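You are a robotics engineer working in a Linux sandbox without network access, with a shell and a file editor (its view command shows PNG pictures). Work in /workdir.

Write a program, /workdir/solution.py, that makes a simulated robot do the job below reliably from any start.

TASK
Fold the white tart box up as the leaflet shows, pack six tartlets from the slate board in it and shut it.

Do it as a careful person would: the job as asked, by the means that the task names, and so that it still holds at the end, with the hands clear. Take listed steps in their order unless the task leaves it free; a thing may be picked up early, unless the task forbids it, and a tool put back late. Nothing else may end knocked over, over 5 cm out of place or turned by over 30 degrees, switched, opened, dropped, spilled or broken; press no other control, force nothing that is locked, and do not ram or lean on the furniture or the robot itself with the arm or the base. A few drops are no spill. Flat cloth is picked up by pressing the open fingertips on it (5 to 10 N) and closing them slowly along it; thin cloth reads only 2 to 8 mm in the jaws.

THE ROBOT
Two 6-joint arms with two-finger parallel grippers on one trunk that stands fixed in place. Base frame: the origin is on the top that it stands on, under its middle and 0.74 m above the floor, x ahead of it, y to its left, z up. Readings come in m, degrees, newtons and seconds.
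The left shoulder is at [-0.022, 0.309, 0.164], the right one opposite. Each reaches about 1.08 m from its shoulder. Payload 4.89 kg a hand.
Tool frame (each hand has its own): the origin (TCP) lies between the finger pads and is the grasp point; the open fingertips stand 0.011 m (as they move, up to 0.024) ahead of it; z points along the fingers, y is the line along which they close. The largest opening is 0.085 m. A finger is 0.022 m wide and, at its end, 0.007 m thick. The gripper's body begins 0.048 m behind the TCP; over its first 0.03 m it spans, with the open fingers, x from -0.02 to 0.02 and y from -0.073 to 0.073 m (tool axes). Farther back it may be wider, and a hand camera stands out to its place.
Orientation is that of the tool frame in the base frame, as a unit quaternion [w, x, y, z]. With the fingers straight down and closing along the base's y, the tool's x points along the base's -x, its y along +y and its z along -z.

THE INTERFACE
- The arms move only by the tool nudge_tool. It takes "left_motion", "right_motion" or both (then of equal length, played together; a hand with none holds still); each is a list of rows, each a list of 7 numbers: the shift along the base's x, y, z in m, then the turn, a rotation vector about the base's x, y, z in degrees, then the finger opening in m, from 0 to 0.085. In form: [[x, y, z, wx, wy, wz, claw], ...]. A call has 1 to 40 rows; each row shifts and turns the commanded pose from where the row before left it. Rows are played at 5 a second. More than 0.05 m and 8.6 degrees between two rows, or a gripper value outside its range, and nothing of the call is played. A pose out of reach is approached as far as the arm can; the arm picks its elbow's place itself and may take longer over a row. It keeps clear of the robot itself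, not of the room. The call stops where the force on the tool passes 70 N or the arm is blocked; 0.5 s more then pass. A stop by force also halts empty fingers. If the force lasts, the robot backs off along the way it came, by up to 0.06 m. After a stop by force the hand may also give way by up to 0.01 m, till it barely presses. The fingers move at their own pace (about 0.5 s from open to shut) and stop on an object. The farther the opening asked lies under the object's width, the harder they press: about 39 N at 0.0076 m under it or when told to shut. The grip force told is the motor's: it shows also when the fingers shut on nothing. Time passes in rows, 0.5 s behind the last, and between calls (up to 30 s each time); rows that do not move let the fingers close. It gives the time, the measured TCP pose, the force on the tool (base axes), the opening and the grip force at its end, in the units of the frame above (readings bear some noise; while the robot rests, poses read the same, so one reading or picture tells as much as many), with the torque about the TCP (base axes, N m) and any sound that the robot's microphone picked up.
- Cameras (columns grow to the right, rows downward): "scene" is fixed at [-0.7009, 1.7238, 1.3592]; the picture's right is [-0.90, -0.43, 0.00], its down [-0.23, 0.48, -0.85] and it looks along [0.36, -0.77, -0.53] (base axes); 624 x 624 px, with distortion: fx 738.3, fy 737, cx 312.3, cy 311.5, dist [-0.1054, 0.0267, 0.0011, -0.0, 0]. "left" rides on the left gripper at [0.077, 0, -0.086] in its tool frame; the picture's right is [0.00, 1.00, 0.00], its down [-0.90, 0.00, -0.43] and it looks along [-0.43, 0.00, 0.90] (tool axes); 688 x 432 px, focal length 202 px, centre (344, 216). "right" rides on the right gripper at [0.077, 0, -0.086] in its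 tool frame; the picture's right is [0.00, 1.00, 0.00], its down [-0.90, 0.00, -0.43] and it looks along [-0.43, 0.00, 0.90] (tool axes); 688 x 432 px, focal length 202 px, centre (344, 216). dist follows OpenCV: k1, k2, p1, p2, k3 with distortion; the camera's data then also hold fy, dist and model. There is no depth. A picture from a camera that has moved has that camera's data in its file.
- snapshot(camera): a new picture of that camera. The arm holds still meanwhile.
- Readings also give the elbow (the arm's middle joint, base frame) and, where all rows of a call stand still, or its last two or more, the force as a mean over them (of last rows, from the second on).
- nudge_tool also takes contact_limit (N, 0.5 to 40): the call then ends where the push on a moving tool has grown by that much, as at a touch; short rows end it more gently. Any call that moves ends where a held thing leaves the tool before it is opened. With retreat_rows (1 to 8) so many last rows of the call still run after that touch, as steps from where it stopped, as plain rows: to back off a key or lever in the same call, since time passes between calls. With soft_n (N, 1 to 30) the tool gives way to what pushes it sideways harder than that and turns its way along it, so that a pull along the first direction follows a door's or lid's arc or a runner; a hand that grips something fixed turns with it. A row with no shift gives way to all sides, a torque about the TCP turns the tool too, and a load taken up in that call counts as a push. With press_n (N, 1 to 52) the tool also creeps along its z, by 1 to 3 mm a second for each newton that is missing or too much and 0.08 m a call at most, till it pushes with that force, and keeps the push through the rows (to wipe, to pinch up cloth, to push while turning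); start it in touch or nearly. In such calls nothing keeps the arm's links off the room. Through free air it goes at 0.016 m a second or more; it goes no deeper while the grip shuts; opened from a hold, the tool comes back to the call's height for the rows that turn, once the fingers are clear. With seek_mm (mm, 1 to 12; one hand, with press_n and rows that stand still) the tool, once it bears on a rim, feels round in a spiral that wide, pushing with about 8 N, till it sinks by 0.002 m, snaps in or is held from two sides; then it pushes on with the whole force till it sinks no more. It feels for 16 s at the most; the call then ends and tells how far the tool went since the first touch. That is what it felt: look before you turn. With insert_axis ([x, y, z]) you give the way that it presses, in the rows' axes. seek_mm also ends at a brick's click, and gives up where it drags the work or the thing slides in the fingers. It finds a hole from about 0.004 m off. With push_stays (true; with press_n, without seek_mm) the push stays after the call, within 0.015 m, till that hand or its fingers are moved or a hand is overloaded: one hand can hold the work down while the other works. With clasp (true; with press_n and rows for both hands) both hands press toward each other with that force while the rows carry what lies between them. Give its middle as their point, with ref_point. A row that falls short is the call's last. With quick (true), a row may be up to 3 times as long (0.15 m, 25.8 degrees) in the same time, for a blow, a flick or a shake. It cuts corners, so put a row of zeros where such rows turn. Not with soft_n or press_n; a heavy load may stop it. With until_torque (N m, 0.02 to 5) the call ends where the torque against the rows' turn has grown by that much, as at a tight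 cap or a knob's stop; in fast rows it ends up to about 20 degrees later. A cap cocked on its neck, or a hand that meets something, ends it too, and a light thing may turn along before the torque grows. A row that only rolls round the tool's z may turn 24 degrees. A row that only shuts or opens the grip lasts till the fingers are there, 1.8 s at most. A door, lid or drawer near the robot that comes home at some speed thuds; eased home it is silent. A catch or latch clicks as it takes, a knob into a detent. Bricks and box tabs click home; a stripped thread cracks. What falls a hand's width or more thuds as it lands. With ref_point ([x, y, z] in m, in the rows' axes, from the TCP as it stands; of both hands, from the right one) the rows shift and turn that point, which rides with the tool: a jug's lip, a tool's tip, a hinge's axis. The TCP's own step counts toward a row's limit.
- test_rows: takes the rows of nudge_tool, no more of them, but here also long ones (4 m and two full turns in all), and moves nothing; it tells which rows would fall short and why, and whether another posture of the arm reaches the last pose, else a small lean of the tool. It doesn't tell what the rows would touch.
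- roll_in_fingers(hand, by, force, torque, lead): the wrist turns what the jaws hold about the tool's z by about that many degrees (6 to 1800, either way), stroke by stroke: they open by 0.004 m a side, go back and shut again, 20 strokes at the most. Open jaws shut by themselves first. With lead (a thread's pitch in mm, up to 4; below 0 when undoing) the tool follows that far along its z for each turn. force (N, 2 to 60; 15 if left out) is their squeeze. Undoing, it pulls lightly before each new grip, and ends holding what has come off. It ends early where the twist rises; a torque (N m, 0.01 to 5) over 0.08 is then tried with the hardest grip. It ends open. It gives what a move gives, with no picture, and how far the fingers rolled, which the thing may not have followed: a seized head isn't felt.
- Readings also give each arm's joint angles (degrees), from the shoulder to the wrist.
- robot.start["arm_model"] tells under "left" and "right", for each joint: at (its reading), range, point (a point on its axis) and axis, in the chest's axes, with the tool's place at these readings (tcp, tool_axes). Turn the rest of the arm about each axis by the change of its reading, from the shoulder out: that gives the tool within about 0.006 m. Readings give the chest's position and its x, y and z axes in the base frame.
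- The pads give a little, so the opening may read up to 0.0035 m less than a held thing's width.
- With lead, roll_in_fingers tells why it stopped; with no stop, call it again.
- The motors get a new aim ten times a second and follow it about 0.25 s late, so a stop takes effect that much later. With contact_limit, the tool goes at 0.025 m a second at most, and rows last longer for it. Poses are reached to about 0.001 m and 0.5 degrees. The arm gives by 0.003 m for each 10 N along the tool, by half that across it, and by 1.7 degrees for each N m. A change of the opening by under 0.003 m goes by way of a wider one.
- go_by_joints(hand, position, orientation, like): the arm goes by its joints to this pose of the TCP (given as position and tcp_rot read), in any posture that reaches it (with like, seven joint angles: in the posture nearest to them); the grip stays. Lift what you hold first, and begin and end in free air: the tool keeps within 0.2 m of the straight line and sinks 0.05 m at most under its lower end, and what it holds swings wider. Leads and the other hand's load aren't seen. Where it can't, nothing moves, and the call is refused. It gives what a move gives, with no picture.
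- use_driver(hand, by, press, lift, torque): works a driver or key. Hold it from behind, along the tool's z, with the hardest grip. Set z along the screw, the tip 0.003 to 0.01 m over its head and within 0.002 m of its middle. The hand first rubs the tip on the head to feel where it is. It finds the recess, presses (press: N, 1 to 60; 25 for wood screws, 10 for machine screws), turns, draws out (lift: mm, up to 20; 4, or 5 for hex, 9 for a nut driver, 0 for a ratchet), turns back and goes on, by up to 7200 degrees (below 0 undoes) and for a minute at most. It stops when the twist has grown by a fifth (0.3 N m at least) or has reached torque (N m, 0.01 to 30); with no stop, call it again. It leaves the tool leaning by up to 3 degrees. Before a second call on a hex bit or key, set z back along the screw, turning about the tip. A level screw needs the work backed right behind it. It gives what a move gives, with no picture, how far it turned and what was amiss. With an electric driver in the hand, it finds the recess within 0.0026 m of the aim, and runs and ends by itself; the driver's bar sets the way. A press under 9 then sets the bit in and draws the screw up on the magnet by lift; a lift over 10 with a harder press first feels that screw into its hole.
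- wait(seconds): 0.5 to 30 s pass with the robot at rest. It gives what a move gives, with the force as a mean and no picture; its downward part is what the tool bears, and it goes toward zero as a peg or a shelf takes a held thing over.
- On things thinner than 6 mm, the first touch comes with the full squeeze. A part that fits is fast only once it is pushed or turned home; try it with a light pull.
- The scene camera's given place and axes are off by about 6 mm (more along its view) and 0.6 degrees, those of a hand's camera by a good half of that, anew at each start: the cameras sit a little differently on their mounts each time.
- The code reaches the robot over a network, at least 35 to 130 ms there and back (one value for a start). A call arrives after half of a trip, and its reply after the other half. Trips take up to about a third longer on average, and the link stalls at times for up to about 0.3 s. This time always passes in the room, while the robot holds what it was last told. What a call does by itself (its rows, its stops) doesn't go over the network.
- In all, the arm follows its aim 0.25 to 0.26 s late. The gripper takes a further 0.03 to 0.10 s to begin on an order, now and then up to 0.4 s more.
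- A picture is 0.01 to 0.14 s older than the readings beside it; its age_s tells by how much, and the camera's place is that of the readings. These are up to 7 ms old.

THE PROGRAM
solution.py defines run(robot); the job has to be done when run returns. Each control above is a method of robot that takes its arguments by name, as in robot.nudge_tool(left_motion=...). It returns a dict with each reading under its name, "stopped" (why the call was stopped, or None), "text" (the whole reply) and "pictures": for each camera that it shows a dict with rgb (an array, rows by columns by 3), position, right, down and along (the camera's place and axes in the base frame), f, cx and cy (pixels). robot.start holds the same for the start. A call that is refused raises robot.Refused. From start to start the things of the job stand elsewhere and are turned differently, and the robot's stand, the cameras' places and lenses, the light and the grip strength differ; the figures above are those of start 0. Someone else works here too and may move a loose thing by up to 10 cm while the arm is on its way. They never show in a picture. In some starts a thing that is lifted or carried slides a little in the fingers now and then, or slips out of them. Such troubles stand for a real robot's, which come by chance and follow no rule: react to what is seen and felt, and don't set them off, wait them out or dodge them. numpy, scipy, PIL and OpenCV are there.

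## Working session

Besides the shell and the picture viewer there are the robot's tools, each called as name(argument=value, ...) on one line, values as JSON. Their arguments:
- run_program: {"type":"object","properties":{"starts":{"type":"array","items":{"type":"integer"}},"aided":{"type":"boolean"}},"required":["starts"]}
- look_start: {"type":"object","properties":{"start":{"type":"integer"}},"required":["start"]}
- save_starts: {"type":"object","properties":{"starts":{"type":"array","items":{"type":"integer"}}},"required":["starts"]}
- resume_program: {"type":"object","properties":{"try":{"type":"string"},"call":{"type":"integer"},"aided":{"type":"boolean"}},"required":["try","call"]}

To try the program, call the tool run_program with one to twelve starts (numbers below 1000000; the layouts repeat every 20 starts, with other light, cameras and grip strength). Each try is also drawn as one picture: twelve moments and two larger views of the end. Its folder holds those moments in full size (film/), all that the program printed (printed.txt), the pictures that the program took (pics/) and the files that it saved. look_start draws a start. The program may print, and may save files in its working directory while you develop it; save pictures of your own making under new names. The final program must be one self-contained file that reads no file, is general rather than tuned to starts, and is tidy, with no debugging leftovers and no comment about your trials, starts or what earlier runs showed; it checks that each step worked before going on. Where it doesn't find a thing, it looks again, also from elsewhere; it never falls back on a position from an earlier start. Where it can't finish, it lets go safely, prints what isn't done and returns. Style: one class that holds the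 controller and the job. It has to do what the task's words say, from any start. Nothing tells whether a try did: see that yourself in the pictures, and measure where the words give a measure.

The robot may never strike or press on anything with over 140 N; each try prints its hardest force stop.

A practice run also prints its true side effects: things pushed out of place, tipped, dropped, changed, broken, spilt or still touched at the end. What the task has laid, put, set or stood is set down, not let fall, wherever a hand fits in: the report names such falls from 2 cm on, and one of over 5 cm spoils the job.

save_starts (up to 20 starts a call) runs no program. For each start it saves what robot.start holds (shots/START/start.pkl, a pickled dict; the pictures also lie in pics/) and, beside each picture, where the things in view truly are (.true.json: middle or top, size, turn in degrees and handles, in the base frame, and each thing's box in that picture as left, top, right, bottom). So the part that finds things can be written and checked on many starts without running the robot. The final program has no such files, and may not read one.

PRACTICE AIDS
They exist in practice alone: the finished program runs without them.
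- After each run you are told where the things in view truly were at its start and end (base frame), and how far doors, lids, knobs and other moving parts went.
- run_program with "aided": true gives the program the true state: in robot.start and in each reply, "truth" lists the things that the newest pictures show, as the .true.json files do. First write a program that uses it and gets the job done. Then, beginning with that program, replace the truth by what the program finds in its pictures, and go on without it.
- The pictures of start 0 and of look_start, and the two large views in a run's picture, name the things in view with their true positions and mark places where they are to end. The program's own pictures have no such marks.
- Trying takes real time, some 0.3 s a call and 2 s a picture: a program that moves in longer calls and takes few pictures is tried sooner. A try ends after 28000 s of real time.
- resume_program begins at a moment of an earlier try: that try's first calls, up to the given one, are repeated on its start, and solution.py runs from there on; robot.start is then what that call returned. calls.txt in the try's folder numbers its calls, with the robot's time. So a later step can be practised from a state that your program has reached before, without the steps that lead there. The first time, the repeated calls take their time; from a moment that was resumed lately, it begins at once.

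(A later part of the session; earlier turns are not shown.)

```bash
cd /workdir; cat src/2_eyes.py
```

```text
    # ----- The eyes -----

    def view(self, hand):
        return self.develop(self.arm[hand], self.robot.snapshot(camera=self.arm[hand])["pictures"][self.arm[hand]])

    def develop(self, arm, picture):
        """A picture with its camera, and maps of how warm its colours are and how much they look like white card."""
        red, _, blue = cv2.split(cv2.GaussianBlur(np.float32(picture["rgb"]), (0, 0), 0.6))
        warmth = np.log((red + 4) / (blue + 4))
        if arm not in self.tints:
            self.tints[arm] = float(np.percentile(warmth[(red > 90) & (warmth > -0.1)], 20))
        warmth -= self.tints[arm]
        light = np.clip((red - 55) / 30, 0, 1)
        return {"arm": arm, "origin": 1000 * np.array(picture["position"]), "focal": picture["f"],
                "axes": np.column_stack([picture[axis] for axis in ("right", "down", "along")]),
                "centre": np.array([picture["cx"], picture["cy"]]) - 0.5, "red": red, "warmth": warmth,
                "white": np.float32(blue * np.exp(self.tints[arm]) - 0.75 * red),
                "card": np.float32(light * np.clip((0.19 - warmth) / 0.08, -1, 1) * (warmth > -0.2))}

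    def camera(self, view, mount=None):
        """Place and axes of a view's camera in the work frame, set right by what is known of its mount."""
        mount = self.mounts[view["arm"]] if mount is None else mount
        return self.mirror * (view["origin"] + view["axes"] @ mount[:3]), self.mirror[:, None] * view["axes"] @ turn(mount[3:], 1)

    def project(self, view, points, mount=None):
        """Pixels and depths of points."""
        origin, axes = self.camera(view, mount)
        local = (points - origin) @ axes
        depth = np.maximum(local[..., 2], 1)
        return view["centre"] + view["focal"] * local[..., :2] / depth[..., None], depth

    def rays(self, view, pixels):
        local = (pixels - view["centre"]) / view["focal"]
        return np.concatenate([local, np.ones_like(local[..., :1])], -1) @ self.camera(view)[1].T

    def cross_sections(self, view, box, folds, chosen, taps, border):
        """Across the card's edges as a view would show them: the samples, their pixels, a mm in pixels, what is met and where."""
        pixels, depth = self.project(view, placed_samples(box, folds, chosen))
        across = (self.project(view, placed_samples(box, folds, chosen, 1))[0] - pixels)[:, ::-1] * [1, -1]
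        strides = across * (np.maximum(view["focal"] / depth, 0.8) / np.maximum(np.linalg.norm(across, axis=1), 1e-6))[:, None]
        origin = self.camera(view)[0]
        shown = (abs(pixels - view["centre"]) < view["centre"] + border).all(1) & (depth > 30)
        shown[shown] = cast(box, folds, origin, self.rays(view, pixels[shown]))[1] > depth[shown] - 7
        rays = self.rays(view, pixels[shown, None] + strides[shown, None] * np.array(taps)[:, None])
        kind, reach = (part.reshape(rays.shape[:2]) for part in cast(box, folds, origin, rays.reshape(-1, 3)))
        return chosen[shown], pixels[shown], strides[shown], kind, origin + reach[..., None] * rays

    def search(self, views, box, reach, swing, step):
        """Tries places and turns round a box pose. Gives the one with the most outline between card and wood, and its score."""
        offsets = np.arange(-(reach // step), reach // step + 1) * step
        shifts = np.stack(np.meshgrid(offsets, offsets, 0), -1).reshape(-1, 3)
        twists = np.arange(-(3 * swing // step), 3 * swing // step + 1) * step / 3
        scores = -np.hypot(np.linalg.norm(shifts, axis=1) / reach, twists[:, None] / swing)
        middle = np.array([box[0], box[1], 0])
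        for view in views:
            *_, kind, points = self.cross_sections(view, box, self.folds, np.arange(0, len(SAMPLE_PANELS), 2), (-step, step), reach)
            pairs = np.concatenate([points[(kind == [FACE, TABLE]).all(1)], points[(kind == [TABLE, FACE]).all(1), ::-1]])
            for row, twist in zip(scores, twists if len(pairs) else []):
                pixels = self.project(view, ((pairs - middle) @ turn(UP, twist).T + middle).reshape(-1, 3) + shifts[:, None])[0]
                inside, outside = look_up(view["card"], pixels).reshape(len(shifts), -1, 2).transpose(2, 0, 1)
                row += (np.clip(np.minimum(inside, -outside), 0, 1) + 0.5 * np.minimum(inside, 0)).sum(1)
        twist, shift = np.unravel_index(scores.argmax(), scores.shape)
        return box + [*shifts[shift, :2], twists[twist]], scores.max()

    def match(self, view, box, folds, span, chosen=np.arange(len(SAMPLE_PANELS))):
        """Finds the expected edges in a view, up to span mm off: the samples, where they are, their normals and their merits."""
        chosen, pixels, strides, kind, _ = self.cross_sections(view, box, folds, chosen, np.arange(-13, 14) / 3, -8)
        pattern = (kind == FACE).reshape(-1, 9, 3).mean(2)
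        telling = (pattern.std(1) > 0.25) & (pattern[:, 3:6].std(1) + pattern[:, 2:7].std(1) > 0.3)
        chosen, pixels, strides, pattern = (part[telling] for part in (chosen, pixels, strides, pattern))
        if not len(chosen):
            return chosen, pixels, strides, np.zeros(0)
        line = pixels[:, None] + strides[:, None] * np.arange(-span - 5, span + 6)[:, None]
        white, red = (np.lib.stride_tricks.sliding_window_view(look_up(view[key], line), 9, 1) for key in ("white", "red"))
        shape = pattern - pattern.mean(1, keepdims=True)
        response = np.einsum("nsk,nk->ns", white, shape)
        rows, best = np.arange(len(chosen)), 1 + response[:, 1:-1].argmax(1)
        before, peak, after = (response[rows, best + offset] for offset in (-1, 0, 1))
        likeness = peak / (9 * shape.std(1) * white[rows, best].std(1) + 1e-6)
        brightness = (red[rows, best] * pattern).sum(1) / pattern.sum(1)
        contrast = peak / (shape ** 2).sum(1) / np.maximum(brightness, 70)
        merit = np.clip((likeness - 0.6) / 0.3, 0, 1) * np.clip((contrast - 0.07) / 0.1, 0, 1) * (peak > np.maximum(before, after))
        offset = best - span - 1 + np.clip((after - before) / (4 * peak - 2 * before - 2 * after + 1e-6), -0.5, 0.5)
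        return chosen, pixels + strides * offset[:, None], strides / (strides ** 2).sum(1)[:, None], merit * (brightness > 75)

    def fit(self, views, box, folds, spans=(5, 3, 2), mounts_free=False):
        """Sets the box's pose and its folds, and if asked the cameras' mounts, so that the edges fall where they are seen."""
        names = list(PANELS)[1:]
        first = np.concatenate([box, [folds[name] for name in names], self.mounts["left"], self.mounts["right"]])
        leeway = np.concatenate([[4, 4, 1.5], [4 if folds[name] else 0.7 for name in names],
                                 np.tile([3, 3, 3, 0.4, 0.4, 0.4], 2) * (1 if mounts_free else 0.02)])
        state, support = first, 0

        def split(values):
            return values[:3], dict(zip(names, values[3:-12])), {"left": values[-12:-6], "right": values[-6:]}

        def misses(values):
            pose, angles, mounts = split(values)
            points = placed_samples(pose, angles, slice(None))
            return np.concatenate([((self.project(view, points[chosen], mounts[view["arm"]])[0] - found) * normals).sum(1)
                                   for view, (chosen, found, normals, _) in zip(views, matches)])

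        for span in spans:
            matches = [self.match(view, *split(state)[:2], span) for view in views]
            merit, miss = np.concatenate([match[3] for match in matches]), misses(state)
            slopes = np.column_stack([(misses(state + 0.1 * nudge) - miss) / 0.1 for nudge in np.diag(leeway)])
            for tolerance in np.linspace(span, span / 3, 5):
                weight = merit / (1 + (miss / tolerance) ** 2) ** 2
                change = -np.linalg.solve(slopes.T @ (weight[:, None] * slopes) + 4 * np.eye(len(state)),
                                          slopes.T @ (weight * miss) + 4 * (state - first) / leeway)
                state, miss = state + change * leeway, miss + slopes @ change
            support = merit[abs(miss) < 1].sum()
            if mounts_free:
                self.mounts = split(state)[2]
        return *split(state)[:2], support

    def trace(self, views, box, reach=10):
        """The box's pose and folds as found near a guess, and how many points of its edges bear that out."""
        return self.fit(views, self.search(views, box, reach, reach / 3, max(reach / 6, 2.5))[0], self.folds)

    def spot(self, views, reach=10):
        """Like trace, but takes a pose farther off if that fits far better."""
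        near = self.trace(views, self.box, reach)
        guess = self.search(views, self.box, 112, 32, 8)[0]
        far = self.trace(views, guess, 14) if self.off_station(guess, reach + 4, 6) else near
        return far if far[2] > 1.5 * near[2] + 25 else near

    def look(self):
        return [self.view(hand) for hand in HANDS]

    def locate(self, reach=10, views=None, least=30):
        box, _, support = self.spot(views or self.look(), reach)
        self.check(support > least, "the box is not to be seen")
        moved = self.off_station(box, reach + 15, reach / 3 + 8)
        self.box = box
        self.check(not moved, "the box has been moved")

    def gauge(self, views, name):
        """The angle of a fold that fits the views best; the angle that it is taken to have is given some credit."""
        moving = [name]
        for other, (parent, *_) in PANELS.items():
            moving += [other] * (parent in moving)
        chosen = np.flatnonzero(np.isin(SAMPLE_PANELS, [list(PANELS).index(part) for part in moving]))

        def merit(angle):
            seen = sum(self.match(view, self.box, {**self.folds, name: angle}, 2, chosen)[3].sum() for view in views)
            return 1.3 * seen + 8 if abs(angle - self.folds[name]) < 5 else seen

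        return max(np.arange(self.folds[name] % 4 - 8, 116, 4), key=merit)

    def confirm(self, expected, leeway):
        """Measures folds by sight and checks that they stand at about the expected angles."""
        self.folds.update(expected)
        views = self.look()
        self.locate(views=views)
        for name in expected:
            self.folds[name] = self.gauge(views, name)
        self.box, folds, _ = self.fit(views, self.box, self.folds)
        self.folds.update({name: folds[name] for name in expected})
        for name, angle in expected.items():
            self.check(abs(folds[name] - angle) < leeway, f"the {name} stands at {folds[name]:.0f} degrees")

    def find_blank(self, views):
        """Finds the flat blank on either side of the mast and sets up the work frame. Tells whether it did."""
        found = []
        for mirrored in (False, True):
            self.face(mirrored)
            box, _, support = self.trace(views, self.search(views, np.array([130.0, 180, 0]), 120, 48, 8)[0], 16)
            found.append((support, mirrored, box))
        support, mirrored, self.box = max(found, key=lambda candidate: candidate[0])
        self.face(mirrored)
        return support > 90

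    def find_tartlets(self):
        """The tartlets that the far hand sees: the place of each, and the height of what it stands on."""
        view = self.view(FAR)
        plane = np.stack(np.meshgrid(np.arange(-120.0, 440), np.arange(-480.0, 240), SLATE_TOP + 12), -1)[:, :, 0]
        pixels = self.project(view, plane)[0]
        warmth, red = look_up(view["warmth"], pixels), look_up(view["red"], pixels)
        pastry = np.float32(np.clip((cv2.blur(warmth, (3, 3)) - 0.42) / 0.2, 0, 1) * (red > 30))
        radius = np.hypot(*np.mgrid[-33:34, -33:34])
        disc, ring = (part / part.sum() for part in (radius < 24, (radius > 25) & (radius < 33)))
        score = cv2.filter2D(pastry, -1, disc - ring) * (cv2.blur(warmth, (25, 25)) > 0.62)
        dark_round = cv2.filter2D(np.float32((warmth < 0.15) & (red < 0.6 * np.percentile(view["red"], 80))), -1, ring)
        origin, found = self.camera(view)[0], []
        while score.max() > 0.45:
            row, column = np.unravel_index(score.argmax(), score.shape)
            around = np.linalg.norm(plane - plane[row, column], axis=2) < 36
            middle = np.average(plane[around], axis=0, weights=np.maximum(score[around] - 0.85 * score.max(), 0))
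            score[around] = 0
            floor = 2 * HALF_CARD if self.in_box(middle) else SLATE_TOP * (dark_round[row, column] > 0.4)
            found.append(origin + (middle - origin) * (origin[2] - floor - 12) / (origin[2] - middle[2]) - 12 * UP)
        return found

    def in_box(self, place):
        return (abs(spin(place[:2] - self.box[:2], -self.box[2])) < (105, 80)).all()
```

```bash
cd /workdir; cat src/3_walls.py
```

```text
    # ----- Moving and holding the blank -----

    def unturned(self, place, lean, roll):
        """Place, lean and roll that are given along the work frame's axes, in the box frame."""
        return spin(place, -self.box[2]), spin(lean, -self.box[2]), roll - self.box[2]

    def touch_down(self, hand, place, lean, roll):
        """Sets shut fingers on the card."""
        self.travel(hand, self.at((*place, 13), lean, roll), 110)
        touched = not self.move(hand, self.at((*place, -3), lean, roll), step=2, contact_limit=3)
        self.check(touched, "the fingers do not meet the card")

    def hold(self, hand, place, lean, roll, newtons):
        self.touch_down(hand, place, lean, roll)
        self.move(hand, rest=4, press_n=newtons, insert_axis=[0, 0, -1], push_stays=True)

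    def stand_back(self):
        """Takes the far hand off the box, to where it sees it."""
        if self.aim[FAR][2] < 100:
            self.lift(FAR, 70)
        self.travel(FAR, np.array([170, -20, 150, 0, -20, 90, 0.0]))

    def station(self, x, y, yaw):
        """A working place for the box, a little farther out where the leaflet stands behind the mast."""
        return np.array([x + 12.0 * self.mirrored, y, yaw])

    def off_station(self, station, reach=5, swing=2.5):
        return np.linalg.norm(self.box[:2] - station[:2]) > reach or abs(self.box[2] - station[2]) > swing

    def drag_blank(self, leeway=14):
        """Drags the flat blank under a leaning fingertip to where both hands reach round it."""
        for _ in range(8):
            way = (self.station(103, 195, 0) - self.box)[:2] / 0.85
            if np.linalg.norm(way) < leeway:
                return
            if np.linalg.norm(self.aim[NEAR] - NEAR_PARK) > 1:
                self.travel(NEAR, NEAR_PARK)
            way *= min(1, 90 / np.linalg.norm(way))
            self.touch_down(FAR, *self.unturned((np.clip(170 - self.box[0], 10, 70), -45), (15, 0), 0))
            self.move(FAR, self.shifted(FAR, dz=-4), self.shifted(FAR, *way, -4), step=4, rest=1)
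            self.move(FAR, self.shifted(FAR, dz=25), step=10)
            self.box[:2] += 0.85 * way
            self.travel(FAR, np.array([170, 130, 190, 0, 0, 90, 0.0]))
            self.locate(reach=25)
        raise RuntimeError("the blank does not follow the finger")

    def slide(self, station, along=0, by_way_of=()):
        """Takes the box by its right side with the near hand and sets it at a station."""
        for _ in range(3):
            if not self.off_station(station):
                return
            self.stand_back()

            def astride(opening, height=22):
                return self.at((109.5, along, height), (8, 0), -90, opening)

            self.travel(NEAR, astride(34, 65), 110)
            self.locate()
            self.move(NEAR, astride(34, 65), astride(34), step=15, rest=1)
            self.grip(NEAR, 0)
            path = []
            for goal in (*by_way_of, station):
                for self.box in np.linspace(self.box, goal, 4)[1:]:
                    path.append(astride(0))
            if self.opening(NEAR) > 1.5:
                self.move(NEAR, *path, step=8, turn_step=2, rest=2)
            self.grip(NEAR, 30, rest=1)
            self.lift(NEAR, 50)
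            self.locate()
            by_way_of = ()
        self.check(not self.off_station(station, 8, 4), "the box does not follow the hand")

    # ----- Sides, ears and front wall -----

    def edge_pose(self, out, hinge, along, roll, radius, angle, lean, under=0):
        """Shut fingers whose leading edge is at a point of a base panel that stands at an angle."""
        out, (c, s) = np.array(out, float), cs(angle)
        point = (hinge + radius * c + under * s) * out + along * np.abs(out[::-1])
        pose = self.at((*point, HALF_CARD + radius * s - under * c), lean * out, roll)
        width = attitude(pose)[:, 0]
        pose[:3] += 11 * width * np.sign(width[:2] @ spin(out, self.box[2]))
        return pose

    def catch_edge(self, hand, pose, width, out):
        """Sets the fingertips on the table and against a flat panel's edge. Gives the height that they need."""
        self.move(hand, raised(pose(width + 7, 0, 2), 10), raised(pose(width + 7, 0, 2), 5), step=20)
        self.settle(hand)
        height, radius = -2.0, width - 3
        for _ in range(5):
            self.move(hand, raised(pose(width + 7, 0, 2), height), step=0.7, rest=2)
            felt = self.force(hand)[2]
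            if 1 < felt < 6:
                break
            height += (felt - 3) / 3.5 if felt > 1 else -1
        for _ in range(6):
            self.move(hand, raised(pose(radius, 0, 2), height), step=1.5, rest=2)
            felt = self.force(hand)[:2] @ out
            if abs(felt - 10) < 2.5:
                self.box[:2] += spin(out, self.box[2]) * (radius + felt / 2.3 - width)
                return height
            radius -= np.clip((10 - felt) / 2.5, -2, 3)
        raise RuntimeError("the fingers do not catch the card's edge")

    def lift_edge(self, hand, pose, width, out, most):
        """Lifts a flat panel by the friction of the fingers on its edge, so far that it no longer lies down."""
        height = self.catch_edge(hand, pose, width, out)
        self.move(hand, *[raised(pose(width - np.interp(angle, [44, 70], [7.4, 5]), angle, min(15, 2 + 0.6 * angle)), height)
                          for angle in (0, *range(8, most + 1, 6))], step=2, rest=2)
        self.move(hand, *[raised(pose(width + 1, angle, 10), -2) for angle in range(most - 24, 10, -24)],
                  raised(pose(width + 7, 0, 8), 3), step=4)

    def fold_up(self, hand, name, out, hinge, width, along, roll, first, most):
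        """Gets the fingertips under a panel and bends it well past upright; its crease keeps about half of that."""
        self.locate()
        pose = partial(self.edge_pose, out, hinge, along, roll)
        if self.folds[name] < 8:
            self.lift_edge(hand, pose, width, out, first)
            self.confirm({name: 19}, 10)
        pose = partial(self.edge_pose, out, hinge - 1, along, roll)
        self.move(hand, raised(pose(width + 9, 0, 8), 3), step=10)
        self.move(hand, raised(pose(width - 6, 0, 10), 3), step=3, rest=2)
        self.move(hand, *[pose(width - 5 - angle / 10, angle, 12) for angle in (10, 20, 30, 40)], step=2.5, rest=2)
        self.move(hand, *[pose(radius, angle, 10) for radius, angle in ((36, 50), (35, 60), (34, 70), (33, 85))],
                  *[pose(32, angle, 8, HALF_CARD) for angle in np.linspace(105, most, 4)], step=3)
        self.move(hand, rest=35 if most > 130 else 5)
        self.move(hand, *[pose(35, angle, 8, HALF_CARD) for angle in np.linspace(most - 17, most / 2, 4)],
                  *[raised(pose(45, most / 2 - 4, 8), height) for height in (30, 70)], step=8, rest=1)

    def fold_side(self, side):
        if self.folds["right side"] < 45:
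            self.drag_blank()
        elif side < 0:
            self.slide(self.station(106, 195, 0), 10)
        along, roll = (10 + max(-self.box[2] - 10, 0) / 2, 0) if side > 0 else (-22, -180)
        self.stand_back()
        self.travel(NEAR, raised(self.edge_pose((side, 0), 106.5, along, roll, 52, 0, 2), 70), 120)
        self.hold(FAR, (0 if side > 0 else 20, -58), spin((14, -28), -self.box[2]), 90 - self.box[2], 42)
        self.fold_up(NEAR, named(side, "side"), (side, 0), 106.5, 45.2, along, roll, 44, 147)
        self.confirm({named(side, "side"): 83}, 11)

    def ear_pose(self, side, end, angle, returning=False):
        """One finger behind an ear that stands at an angle; the other stays outside the side wall."""
        lean = [np.interp(angle, [0, 30, 60, 90, 150], column) for column in zip(*EAR_LEANS[side, end])]
        roll = 90 if (side, end) == (1, -1) else -90
        axes, (c, s) = attitude([0, 0, 0, *lean, roll]), cs(angle)
        finger, rise = -side * np.sign(axes[0, 1]), -30 / axes[2, 2]
        corners = np.array([axes @ [x, finger * y, -z] for x in (-11, 11)
                            for y, z in ((0, 0), (7, 0), (12, 8), (12, rise), (0, rise))])[:, :2]
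        along, behind = np.array([-side * s, end * c]), np.array([side * c, end * s])
        depth = corners @ behind
        touch = np.average(corners, axis=0, weights=np.exp(-(depth - depth.min()) / 2))
        tip = (np.array([106.5 * side, 78.2 * end]) + along * (np.interp(angle, [90, 150], [30, 36]) - touch @ along)
               + behind * (HALF_CARD - depth.min()))
        outside = 112 if returning else np.interp(angle, [115, 150], [126, 109.5])
        opening = max(outside - side * tip[0], 0) * np.clip(angle / 35 - 1, 0, 1)
        return self.at((*tip, 14), lean, roll, opening, finger)

    def fold_ear(self, name, side, end):
        hand = FAR if (side, end) == (1, -1) else NEAR
        if (side, end) == (-1, 1):
            self.slide((130, 174, 19), 10, [(132, 195, 5)])
        else:
            self.slide((110, 205, -10), -10, [(132, 195, 5)] if self.box[2] > 5 else [])
        if hand == FAR:
            self.stand_back()
            self.hold(NEAR, (-50, 20), (10, -20), 45, 20)
        self.travel(hand, raised(self.ear_pose(side, end, -36), 60), 110)
        if hand == NEAR and self.aim[FAR][2] > 60:
            self.hold(FAR, *(((40, -50), (0, -30), 90) if (side, end) == (-1, 1) else ((70, -105), (10, -30), 180)), 20)
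        self.locate()
        self.move(hand, raised(self.ear_pose(side, end, -36), 45), self.ear_pose(side, end, -36), step=10)
        self.move(hand, *[self.ear_pose(side, end, angle) for angle in range(-20, 91, 10)], step=6, rest=2)
        self.move(hand, *[self.ear_pose(side, end, angle) for angle in np.linspace(100, 165, 7)], step=4, rest=6)
        self.move(hand, *[self.ear_pose(side, end, angle, True) for angle in (150, 135, 120, 110, 100, 90, 80, 74)],
                  raised(self.ear_pose(side, end, 74, True), 65), step=8, rest=1)
        self.folds[name] = 85
        self.folds[named(side, "side")] = 77

    def look_from_above(self):
        self.stand_back()
        if self.aim[NEAR][2] < 60:
            self.lift(NEAR)
        self.travel(NEAR, self.at((10, -62, 140), (0, 0), -90))

    def fold_ears(self):
        for name, (side, end) in EARS.items():
            if self.folds[name] < 78:
                self.fold_ear(name, side, end)
        self.look_from_above()
        self.confirm(dict.fromkeys(EARS, 88), 10)

    def crease_front(self):
        """With the front wall pinned down, bends its inner wall over, so that fingers can take it."""
        self.hold(NEAR, (65, -99), (22, 6), -90, 42)
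        self.travel(FAR, raised(self.edge_pose((0, -1), 133.4, 12, 90, 50, 0, 2), 70), 120)
        self.fold_up(FAR, "inner", (0, -1), 133.4, 43.4, 12, 90, 68, 118)
        self.folds["top"] = 6
        self.confirm({"inner": 52}, 14)
        self.stand_back()
        self.lift(NEAR, 70)

    def lift_front(self):
        """Takes the inner wall between the fingers and lifts the front wall off the table by it."""
        def pose(angle, opening, out=0):
            axes, shift = panel_frames({"front": angle, "top": 5, "inner": 52 - angle / 5})["inner"]
            return self.at(axes @ [0, -155 - out, HALF_CARD] + shift, (0, 0.8 * angle - 33), 180, opening)

        self.travel(FAR, pose(0, 26, 65), 130)
        self.move(FAR, pose(0, 26, 45), step=10, rest=1)
        self.locate()
        self.move(FAR, pose(0, 26, 35), pose(0, 26), step=8, rest=1)
        self.grip(FAR, 0)
        self.check(1.5 < self.opening(FAR) < 6, "the fingers miss the inner wall")
        self.move(FAR, *[pose(angle, 0) for angle in range(10, 71, 10)], step=5, turn_step=4, rest=4)
        self.move(FAR, pose(55, 0), pose(38, 0), step=8, turn_step=6)
        self.grip(FAR, 26, rest=1)
        self.move(FAR, pose(38, 26, 40), step=12)
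        self.folds.update(front=33, inner=46)

    def roll_front(self):
        """One finger swings the wall up and turns its inner wall down over the ears; the other then backs the wall."""
        def pose(v, z, lean, outer=0):
            return self.at((np.interp(v, [-112, -80], [0, -38]), v, z), (0, -lean), 180,
                           (v - outer) / cs(lean)[0] if outer else 0, -1)

        def sweep(*path, step=3):
            self.move(FAR, *[pose(*point) for point in path], step=step, rest=1)

        def behind(radius, angle, lean):
            (c, s), (c_lean, s_lean) = cs(angle), cs(lean)
            return -81.5 - radius * c - 10 * c_lean, HALF_CARD + radius * s - 7 * s_lean, lean

        self.move(FAR, pose(-165, 90, 15), pose(-160, 20, 28), step=15)
        self.locate()
        sweep(behind(62, 18, 28), behind(46, 25, 28), behind(44, 45, 28), behind(44, 65, 24), behind(44, 90, 18), step=4)
        sweep((-89, 53, 15), (-80, 60, 10), (-70, 60, 5), (-65, 53, 0))
        sweep((-63, 54, -5, -110), (-61, 51, 14, -108), (-58, 45, 14, -86))
        for point in ((-56, 36, 7), (-55, 28, 2), (-57, 21, 0), (-61, 15, 0), (-66, 11, 0), (-74.5, 9, 0)):
            sweep((*point, -84), step=2)
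        self.folds.update(front=52, top=40, inner=72)
        for _ in range(2):
            if self.opening(FAR) > 19:
                sweep((-42, 22, 0, -88), (-44, 9, 0, -86), step=4)
                sweep((-60, 7, 0, -85), (-74.5, 9, 0, -84), step=2)
        self.check(self.opening(FAR) < 19, "the inner wall does not go down")

    def lock_front(self):
        """While the far hand keeps the roll together, the near hand presses it down till its tabs click home."""
        def above(height):
            return self.at((88, -80, height), (20, 20), -45)

        self.lift(NEAR, 70)
        self.move(NEAR, above(80), above(66), step=25)
        self.settle(NEAR)
        self.heard = ""
        for squeeze in (6, 0, 3):
            self.grip(FAR, squeeze)
            for height in range(44, 28, -2):
                self.move(NEAR, above(height), step=2, rest=3)
                if self.force(NEAR)[2] > 45:
                    break
            self.move(NEAR, above(60), step=10)
            if "click" in self.heard:
                break
        self.check("click" in self.heard, "the tabs do not click")
        self.move(NEAR, above(75), self.at((65, 40, 120), (28, 0), 0), step=20)
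        self.grip(FAR, 26, rest=1)
        self.lift(FAR, 70)

    def fold_front(self):
        self.slide((130, 205, 0))
        self.stand_back()
        if self.folds["inner"] < 36:
            self.crease_front()
        self.hold(NEAR, (65, 40), (28, 0), 0, 42)
        if self.folds["front"] < 20:
            self.lift_front()
        self.roll_front()
        self.lock_front()
        self.folds.update({name: 88.0 for name in PANELS if name.endswith(("side", "ear", "top", "inner"))})
        self.confirm({"front": 90}, 6)
```

```bash
cd /workdir; cat src/4_lid.py
```

```text
    # ----- Back wall, lid, wings and flap -----

    def wall_pose(self, hand, opening=0, height=14, tilt=0):
        """Fingers astride the front wall, with the box tilted about that wall's foot."""
        along, lean, roll = WALL_GRIP[hand]
        axes = turn((1, 0, 0), tilt)
        return self.at(axes @ [0, 4.8, height] + [along, -83, 0],
                       *lean_and_roll(axes @ attitude([0, 0, 0, *lean, roll]), roll), opening)

    def take_wall(self, hand, height=14):
        self.travel(hand, self.wall_pose(hand, 30, 70), 110)
        self.locate()
        self.move(hand, self.wall_pose(hand, 30, 60), self.wall_pose(hand, 30, height), step=12, rest=1)
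        self.grip(hand, 0)
        self.check(7 < self.opening(hand) < 12, "the fingers miss the front wall")

    def leave_wall(self, hand):
        self.grip(hand, 28, rest=1)
        self.move(hand, self.wall_pose(hand, 28, 84), step=15)

    def carry(self, hand, *stations):
        path = []
        for station in stations:
            for self.box in np.linspace(self.box, station, 3)[1:]:
                path.append(self.wall_pose(hand))
        self.move(hand, *path, step=10, turn_step=2, rest=2)

    def panel_pose(self, panel, folds, point, lean, roll, opening, finger=0, twist=0):
        """Fingers that reach along a panel from the flap's end and close across it, at a point of the flat blank."""
        axes, shift = panel_frames({**self.folds, **folds})[panel]
        c, s = cs(lean)
        along, across = np.array([-s, -c, 0]), -UP if abs(roll) < 90 else UP
        tool = axes @ turn((0, 1, 0), twist) @ np.column_stack([np.cross(across, along), across, along])
        return self.at(axes @ np.array(point, float) + shift, *lean_and_roll(tool, roll), opening, finger)

    def slot_pose(self, side, tilt, back, lid, lean, along=215, opening=10, out=0):
        """Fingers that take a flat wing loosely between them from its side."""
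        point = side * (np.interp(lean, [15, 60], [124, 113]) + out), along, HALF_CARD
        return self.panel_pose(named(side, "wing"), {"base": tilt, "back": back, "lid": lid}, point,
                               side * lean, 0 if side > 0 else -180, opening)

    def wing_pose(self, side, angle, opening=0, out=0):
        name = named(side, "wing")
        return self.panel_pose(name, {name: angle}, (126 * side, 241 + out, HALF_CARD), 18 * side,
                               0 if side > 0 else -180, opening)

    def raise_lid(self):
        """Tilts the box to get at a wing, swings the lid up by it, and leaves each hand holding a wing."""
        side = 1 if self.mirrored else -1
        hand, other = (FAR, NEAR) if self.mirrored else (NEAR, FAR)
        self.take_wall(FAR)
        self.folds.update(top=84, inner=95)
        self.carry(FAR, (155, 130, 4), (180 if self.mirrored else 157, 75, 2))
        if self.mirrored:
            self.leave_wall(FAR)
            self.travel(FAR, np.array([330, -120, 250, 0, 0, 90, 60.0]))
            self.take_wall(NEAR)
        self.carry(other, LID_START[self.mirrored])
        self.move(other, *[self.wall_pose(other, tilt=tilt) for tilt in (7, 14, 21, 28)], turn_step=4, rest=2)
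        first = 28, -5, -6, 90
        beside = self.slot_pose(side, *first, opening=60, out=46)
        self.travel(hand, np.array([380 if self.mirrored else 20, 140, 300, 0, 0, beside[5], 60]), 300)
        self.move(hand, raised(beside, 80), beside, rest=1)
        self.settle(hand)
        self.move(hand, self.slot_pose(side, *first, opening=60), step=12, rest=1)
        self.grip(hand, 10, rest=1)
        path = (21, -1, -2, 90), (14, 8, 4, 88), (7, 18, 8, 85), (0, 28, 10, 80), (0, 45, 10, 70)
        self.play({hand: [self.slot_pose(side, *point) for point in path],
                   other: [self.wall_pose(other, tilt=point[0]) for point in path]}, step=10, turn_step=5)
        paths = {hand: [], other: []}
        for self.box, point in zip(np.linspace(self.box, LID_STATION[self.mirrored], 5)[1:],
                                   ((54, 10, 58, 222), (61, 9, 45, 229), (65, 8, 30, 235), (66, 7, 18, 241))):
            paths[hand].append(self.slot_pose(side, 0, *point))
            paths[other].append(self.wall_pose(other))
        self.play(paths, step=10, turn_step=5)
        self.folds.update(back=66, lid=7)
        self.move(hand, self.wing_pose(side, 0, 10), self.wing_pose(side, 0), step=8, rest=2)
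        self.check(1.5 < self.opening(hand) < 6, "the lid has not come up")
        self.leave_wall(other)
        self.move(other, self.at((-70 * side, 30, 180), (0, 0), WALL_GRIP[other][2], 50))
        self.travel(other, self.wing_pose(-side, 0, 50, 60), 250)
        self.move(other, self.wing_pose(-side, 0, 50), step=12, rest=1)
        self.grip(other, 0)
        self.check(1.5 < self.opening(other) < 6, "the fingers miss the second wing")
        self.box = np.array(LID_STATION[False], float)
        self.folds.update(back=75, lid=10)
        self.play({FAR: [self.wing_pose(1, 0)], NEAR: [self.wing_pose(-1, 0)]}, step=4, turn_step=1.5, rest=1)

    def pinch_pose(self, side, angle, wider=0, out=0):
        """One fingertip's corner on the outside of a wing that stands at an angle, the other behind the lid."""
        deep = (side < 0) * np.clip((angle - 125) / 45, 0, 1)
        lean, twist = 32 + 18 * deep, np.interp(angle, [120, 140, 170], [28, 25, 0])
        (c, s), (c_twist, s_twist) = cs(angle), cs(twist)
        across, inward = np.array([s_twist, c_twist]), np.array([-c_twist, s_twist])
        radius = np.interp(angle, [75, 105, 135, 170], [23, 27, 32, 35]) + 15 * deep
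        corner = min(radius, 35.5) * np.array([c, s]) + HALF_CARD * np.array([s, -c]) + max(radius - 35.5, 0) * inward
        opening = (corner[1] + HALF_CARD + np.interp(angle, [38, 75, 95], [10, 5, 0])) / c_twist
        middle = corner - across * opening / 2 - inward * 11 * cs(lean)[0]
        point = side * (103 + middle[0] + 0.3 * out), 240 - 18 * deep + out, HALF_CARD + middle[1]
        return self.panel_pose("lid", {}, point, side * lean, 0 if side > 0 else -180, max(opening + wider, 0),
                               twist=side * twist)

    def fold_wing(self, side):
        """Turns the held wing in, then pinches it flat on the lid so that its crease keeps the bend."""
        hand = FAR if side > 0 else NEAR
        self.move(hand, *[self.wing_pose(side, angle) for angle in np.linspace(0, 114, 16)[1:]], rest=2)
        self.move(hand, *[self.wing_pose(side, angle) for angle in (100, 86, 72, 58)], rest=1)
        self.grip(hand, 24, rest=1)
        self.move(hand, self.wing_pose(side, 58, 24, 80), self.pinch_pose(side, 38, 10, 80), step=20, rest=1)
        for _ in range(3):
            self.move(hand, self.pinch_pose(side, 38, 10), step=12, rest=1)
            for angles in ((50, 62, 75, 85, 95), (105, 120), (135, 150, 160, 170)):
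                self.move(hand, *[self.pinch_pose(side, angle) for angle in angles], step=3, turn_step=3, rest=2)
            self.move(hand, self.pinch_pose(side, 176, -10), rest=8)
            if 6 < self.opening(hand) < 12:
                self.folds[named(side, "wing")] = 170
                return
            self.grip(hand, 56)
            self.move(hand, self.pinch_pose(side, 90, 24), self.pinch_pose(side, 38, 24), step=5, turn_step=5)
            self.locate()
        raise RuntimeError("a wing does not fold")

    def flap_pose(self, angle, opening=0, out=0, lean=-10):
        return self.panel_pose("flap", {"flap": angle}, (55, 294 + out, HALF_CARD), lean, 180, opening)

    def fold_wings(self):
        self.fold_wing(1)
        self.move(FAR, *[self.pinch_pose(1, angle) for angle in (170, 150, 135, 120, 105, 90)],
                  self.pinch_pose(1, 72, 6), step=5, turn_step=5, rest=1)
        self.move(FAR, self.pinch_pose(1, 72, 6, 90), step=20)
        self.folds["right wing"] = 96
        self.travel(FAR, self.flap_pose(0, 44, 45, 18), 290)
        self.move(FAR, self.flap_pose(0, 44, 0, 18), step=12, rest=1)
        self.grip(FAR, 0)
        self.check(1.5 < self.opening(FAR) < 6, "the fingers miss the flap")
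        self.fold_wing(-1)

    def fold_flap(self):
        """Leans the lid back a little, to make room for the hand, and creases the flap."""
        self.folds.update(back=64, lid=6)
        self.play({NEAR: [self.pinch_pose(-1, 176, -10)], FAR: [self.flap_pose(0, 0, 0, 18)]}, step=6, turn_step=3)
        self.move(FAR, self.flap_pose(0, 16, 0, 18), self.flap_pose(0, 16), self.flap_pose(0), rest=2)
        self.move(FAR, *[self.flap_pose(angle) for angle in np.linspace(0, 105, 15)[1:]], rest=4)
        self.check(1.5 < self.opening(FAR) < 6, "the flap has left the fingers")
        self.move(FAR, *[self.flap_pose(angle) for angle in np.linspace(105, 54, 8)[1:]], rest=1)
        self.grip(FAR, 24)
        self.move(FAR, self.flap_pose(54, 24, 50), step=15)
        self.folds["flap"] = 54

    # ----- Packing -----

    @staticmethod
    def tart_pose(place, height, roll, tilt, opening):
        """Fingertips at a height over what a tartlet stands on."""
        return hand_pose(place + (height + abs(tilt) / 9) * UP, tilt * np.array(cs(roll)), roll, opening)

    def slot_place(self, slot):
        return np.array([*(self.box[:2] + spin(slot[0], self.box[2])), 2 * HALF_CARD])

    def pick_plan(self, place, others=()):
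        """Roll and tilt at which the far hand takes a tartlet, clear of its shoulder, the mast, the walls and the others."""
        def merit(plan):
            roll, tilt = plan
            axis = np.array(cs(roll)) * cs(tilt)[1]
            gaps = [0, np.linalg.norm(place[:2] + 266 * axis - FAR_FOOT) - 280]
            gaps += [np.linalg.norm(place[:2] + length * axis) - 100 for length in (120, 266)]
            for finger in place[:2] + np.outer((38, -38), cs(roll + 90)):
                gaps += [np.linalg.norm(finger - other[:2]) - 34 for other in others if apart(other, place) > 20]
                gaps.append(abs(max(abs(spin(finger - self.box[:2], -self.box[2])) - (106, 80))) - 16)
            return 3 * min(gaps) - tilt - 0.02 * abs(roll - 30)

        return max(((roll, tilt) for roll in range(-40, 181, 10) for tilt in range(0, 31, 3)), key=merit)

    def take_tartlet(self, place, roll, tilt):
        self.move(FAR, self.tart_pose(place, 6, roll, tilt, self.aim[FAR][6]), step=8, turn_step=6, rest=1)
        self.grip(FAR, 43, rest=3)
        return self.holds_tartlet(FAR)

    def holds_tartlet(self, hand):
        return self.aim[hand][6] == 43 and self.opening(hand) > 44.3

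    def set_tartlet(self, place, roll, tilt, opening):
        self.move(FAR, self.tart_pose(place, 5, roll, tilt, 43), step=3, contact_limit=4)
        self.grip(FAR, opening, rest=2)

    def pack_one(self, place, slot, others):
        """Takes a tartlet to its place in the box. Ends early, with the hand where it is, if the tartlet is not held."""
        roll, tilt = self.pick_plan(place, others)
        set_roll, set_tilt = slot[1] + self.box[2], slot[2]
        self.travel(FAR, self.tart_pose(place, 55, roll, tilt, 66), 90)
        near = [found for found in self.find_tartlets() if apart(found, place) < 25]
        if not near:
            return
        place = near[0]
        self.move(FAR, self.tart_pose(place, 40, roll, tilt, 66), step=8)
        if not self.take_tartlet(place, roll, tilt):
            return
        if self.spare is None:
            self.spare = place
        elif tilt - set_tilt > 9 and all(apart(other, self.spare) > 60 for other in others):
            new_roll, new_tilt = self.pick_plan(self.spare)
            if not self.move(FAR, self.tart_pose(place, 34, roll, tilt, 43), *[
                    self.tart_pose(self.spare, height, new_roll, tilt, 43) for height in (34, 16)], step=20, carrying=True):
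                return
            self.set_tartlet(self.spare, new_roll, tilt, 60)
            place, roll, tilt = self.spare, new_roll, new_tilt
            if not self.take_tartlet(place, roll, tilt):
                return
        goal = self.slot_place(slot)
        gate = goal if self.in_box(place) else self.slot_place([(20, -115)])
        if self.move(FAR, self.tart_pose(place, 36, roll, tilt, 43), *[self.tart_pose(*point, set_roll, set_tilt, 43) for point in (
                (gate, 62), (goal, 62), (goal, 16))], step=25, rest=1, carrying=True):
            self.set_tartlet(goal, set_roll, set_tilt, 56)

    def tartlets_in_box(self):
        self.travel(FAR, self.at((20, -20, 110), (0, 0), 160, 66), 130)
        self.locate()
        return [found for found in self.find_tartlets() if self.in_box(found)]

    def tartlets_outside(self):
        """Looks from one place after another till it sees a tartlet outside the box."""
        for x, y, roll in ((130, -125, 90), (175, -90, 180), (250, -170, 0), (260, -100, 90)):
            self.travel(FAR, np.array([x, y, 170, 0, 0, roll, 66.0]), 130)
            outside = [found for found in self.find_tartlets() if not self.in_box(found)]
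            if outside:
                return outside
        raise RuntimeError("no more tartlets are to be seen")

    def pack(self):
        self.travel(FAR, np.array([200, -20, 280, 0, 0, 160, 66.0]), 280)
        for _ in range(3 * len(PLACES)):
            inside = self.tartlets_in_box()
            free = [slot for slot in PLACES if all(apart(found, self.slot_place(slot)) > 11 for found in inside)]
            astray = [found for found in inside if all(apart(found, self.slot_place(slot)) > 11 for slot in PLACES)]
            if not free:
                return
            if astray:
                self.pack_one(astray[0], min(free, key=lambda slot: apart(astray[0], self.slot_place(slot))), inside)
            else:
                outside = self.tartlets_outside()
                self.pack_one(min(outside, key=lambda found: (self.pick_plan(found)[1], -found[1])), free[0], outside)
            self.grip(FAR, max(self.aim[FAR][6], 56), rest=0)
        raise RuntimeError("the tartlets do not all get into the box")

    # ----- Shutting -----

    def backrest_pose(self, opening, out=0):
        """The near hand with its rear finger behind the lid."""
        return self.panel_pose("lid", {}, (-66 - 0.77 * out, 222 + 0.64 * out, 0), -50, -180, opening, -1)

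    def lid_pose(self, back, lid, lean, opening=75, behind=0, beyond=0):
        """The far hand with its rear fingertip on the outside of the lid, near the flap."""
        axes, shift = panel_frames({"back": back, "lid": lid})["lid"]
        c, s = cs(max(90 - lean, back + lid))
        reach = beyond - np.interp(lid, [40, 60], [24, 32])
        tip = axes @ [35, 280, 0] + shift + reach * np.array([0, c, s]) + behind * np.array([0, s, -c])
        return self.at(tip, (0, lean), 180, opening, -1)

    def tuck_pose(self, lid, flap, radius, lean):
        """The far hand with its front fingertip on the flap and its rear one on the lid."""
        axes, shift = panel_frames({"back": 90, "lid": lid, "flap": flap})["flap"]
        c, s = cs(flap)
        opening = (radius * s + HALF_CARD * (1 - c)) / cs(90 - lid - lean)[1]
        return self.at(axes @ [35, 280 + radius, 0] + shift, (0, lean), 180, opening, 1)

    def shut(self):
        self.take_wall(FAR, 26)
        self.move(NEAR, self.backrest_pose(30), self.backrest_pose(64), step=2, rest=2)
        self.folds["left wing"] = 103
        self.leave_wall(FAR)
        self.locate()
        self.travel(FAR, self.lid_pose(64, 6, -5, behind=12, beyond=65), 280)
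        self.move(FAR, self.lid_pose(64, 6, -5, behind=12), step=12)
        self.move(FAR, self.lid_pose(64, 6, -15, behind=3), self.lid_pose(70, 8, -25), step=5, turn_step=5, rest=1)
        self.grip(NEAR, 85, rest=1)
        self.move(NEAR, self.backrest_pose(85, 100), raised(self.backrest_pose(85, 100), 40), step=20)
        self.move(FAR, *[self.lid_pose(*point) for point in (
            (78, 12, -38), (84, 18, -42), (87, 30, -42), (89, 40, -38), (89, 50, -33), (89, 65, -28))],
            step=8, turn_step=4, rest=2)
        self.folds.update(back=90, lid=62)
        self.travel(NEAR, self.at((-30, 112, 130), (0, 0), -90), 200)
        self.locate(least=12)
        self.travel(NEAR, self.at((-30, 108, 15), (0, 0), -90))
        self.move(NEAR, self.at((-30, 94, 15), (0, 0), -90), step=4, rest=2)
        self.move(FAR, self.lid_pose(90, 65, -10, 72), self.lid_pose(90, 65, 5, 66), step=6, turn_step=6, rest=1)
        for path in (((65, 35, 28, 5), (65, 54, 26, 2), (65, 80, 23, -3)), ((67, 100, 21, -8), (69, 120, 20, -14)),
                     ((71, 135, 20, -20),), ((78, 132, 19, -22), (82, 125, 17, -22))):
            self.move(FAR, *[self.tuck_pose(*point) for point in path], step=3, turn_step=3, rest=2)
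        self.move(FAR, self.lid_pose(90, 82, -20, 50), self.lid_pose(90, 83, 10, 50), step=3, turn_step=5, rest=2)
        self.move(FAR, self.lid_pose(90, 88, 10, 50), self.lid_pose(90, 91, 10, 50), step=3, rest=3)
        self.play({FAR: [self.shifted(FAR, dz=20), self.shifted(FAR, dz=120)],
                   NEAR: [self.shifted(NEAR, dy=15), self.shifted(NEAR, dy=15, dz=120)]}, step=10, rest=2)
        self.folds.update(back=89, flap=88, lid=92)
        self.travel(FAR, self.at((0, -79, 62), (0, 0), 90), 100)
        self.move(FAR, self.at((0, -79, 45), (0, 0), 90), self.at((0, -79, 37), (0, 0), 90), step=2, rest=3)
        self.lift(FAR, 110)
        self.folds.update(top=88, inner=92)
        self.confirm({"lid": 92}, 6)
```

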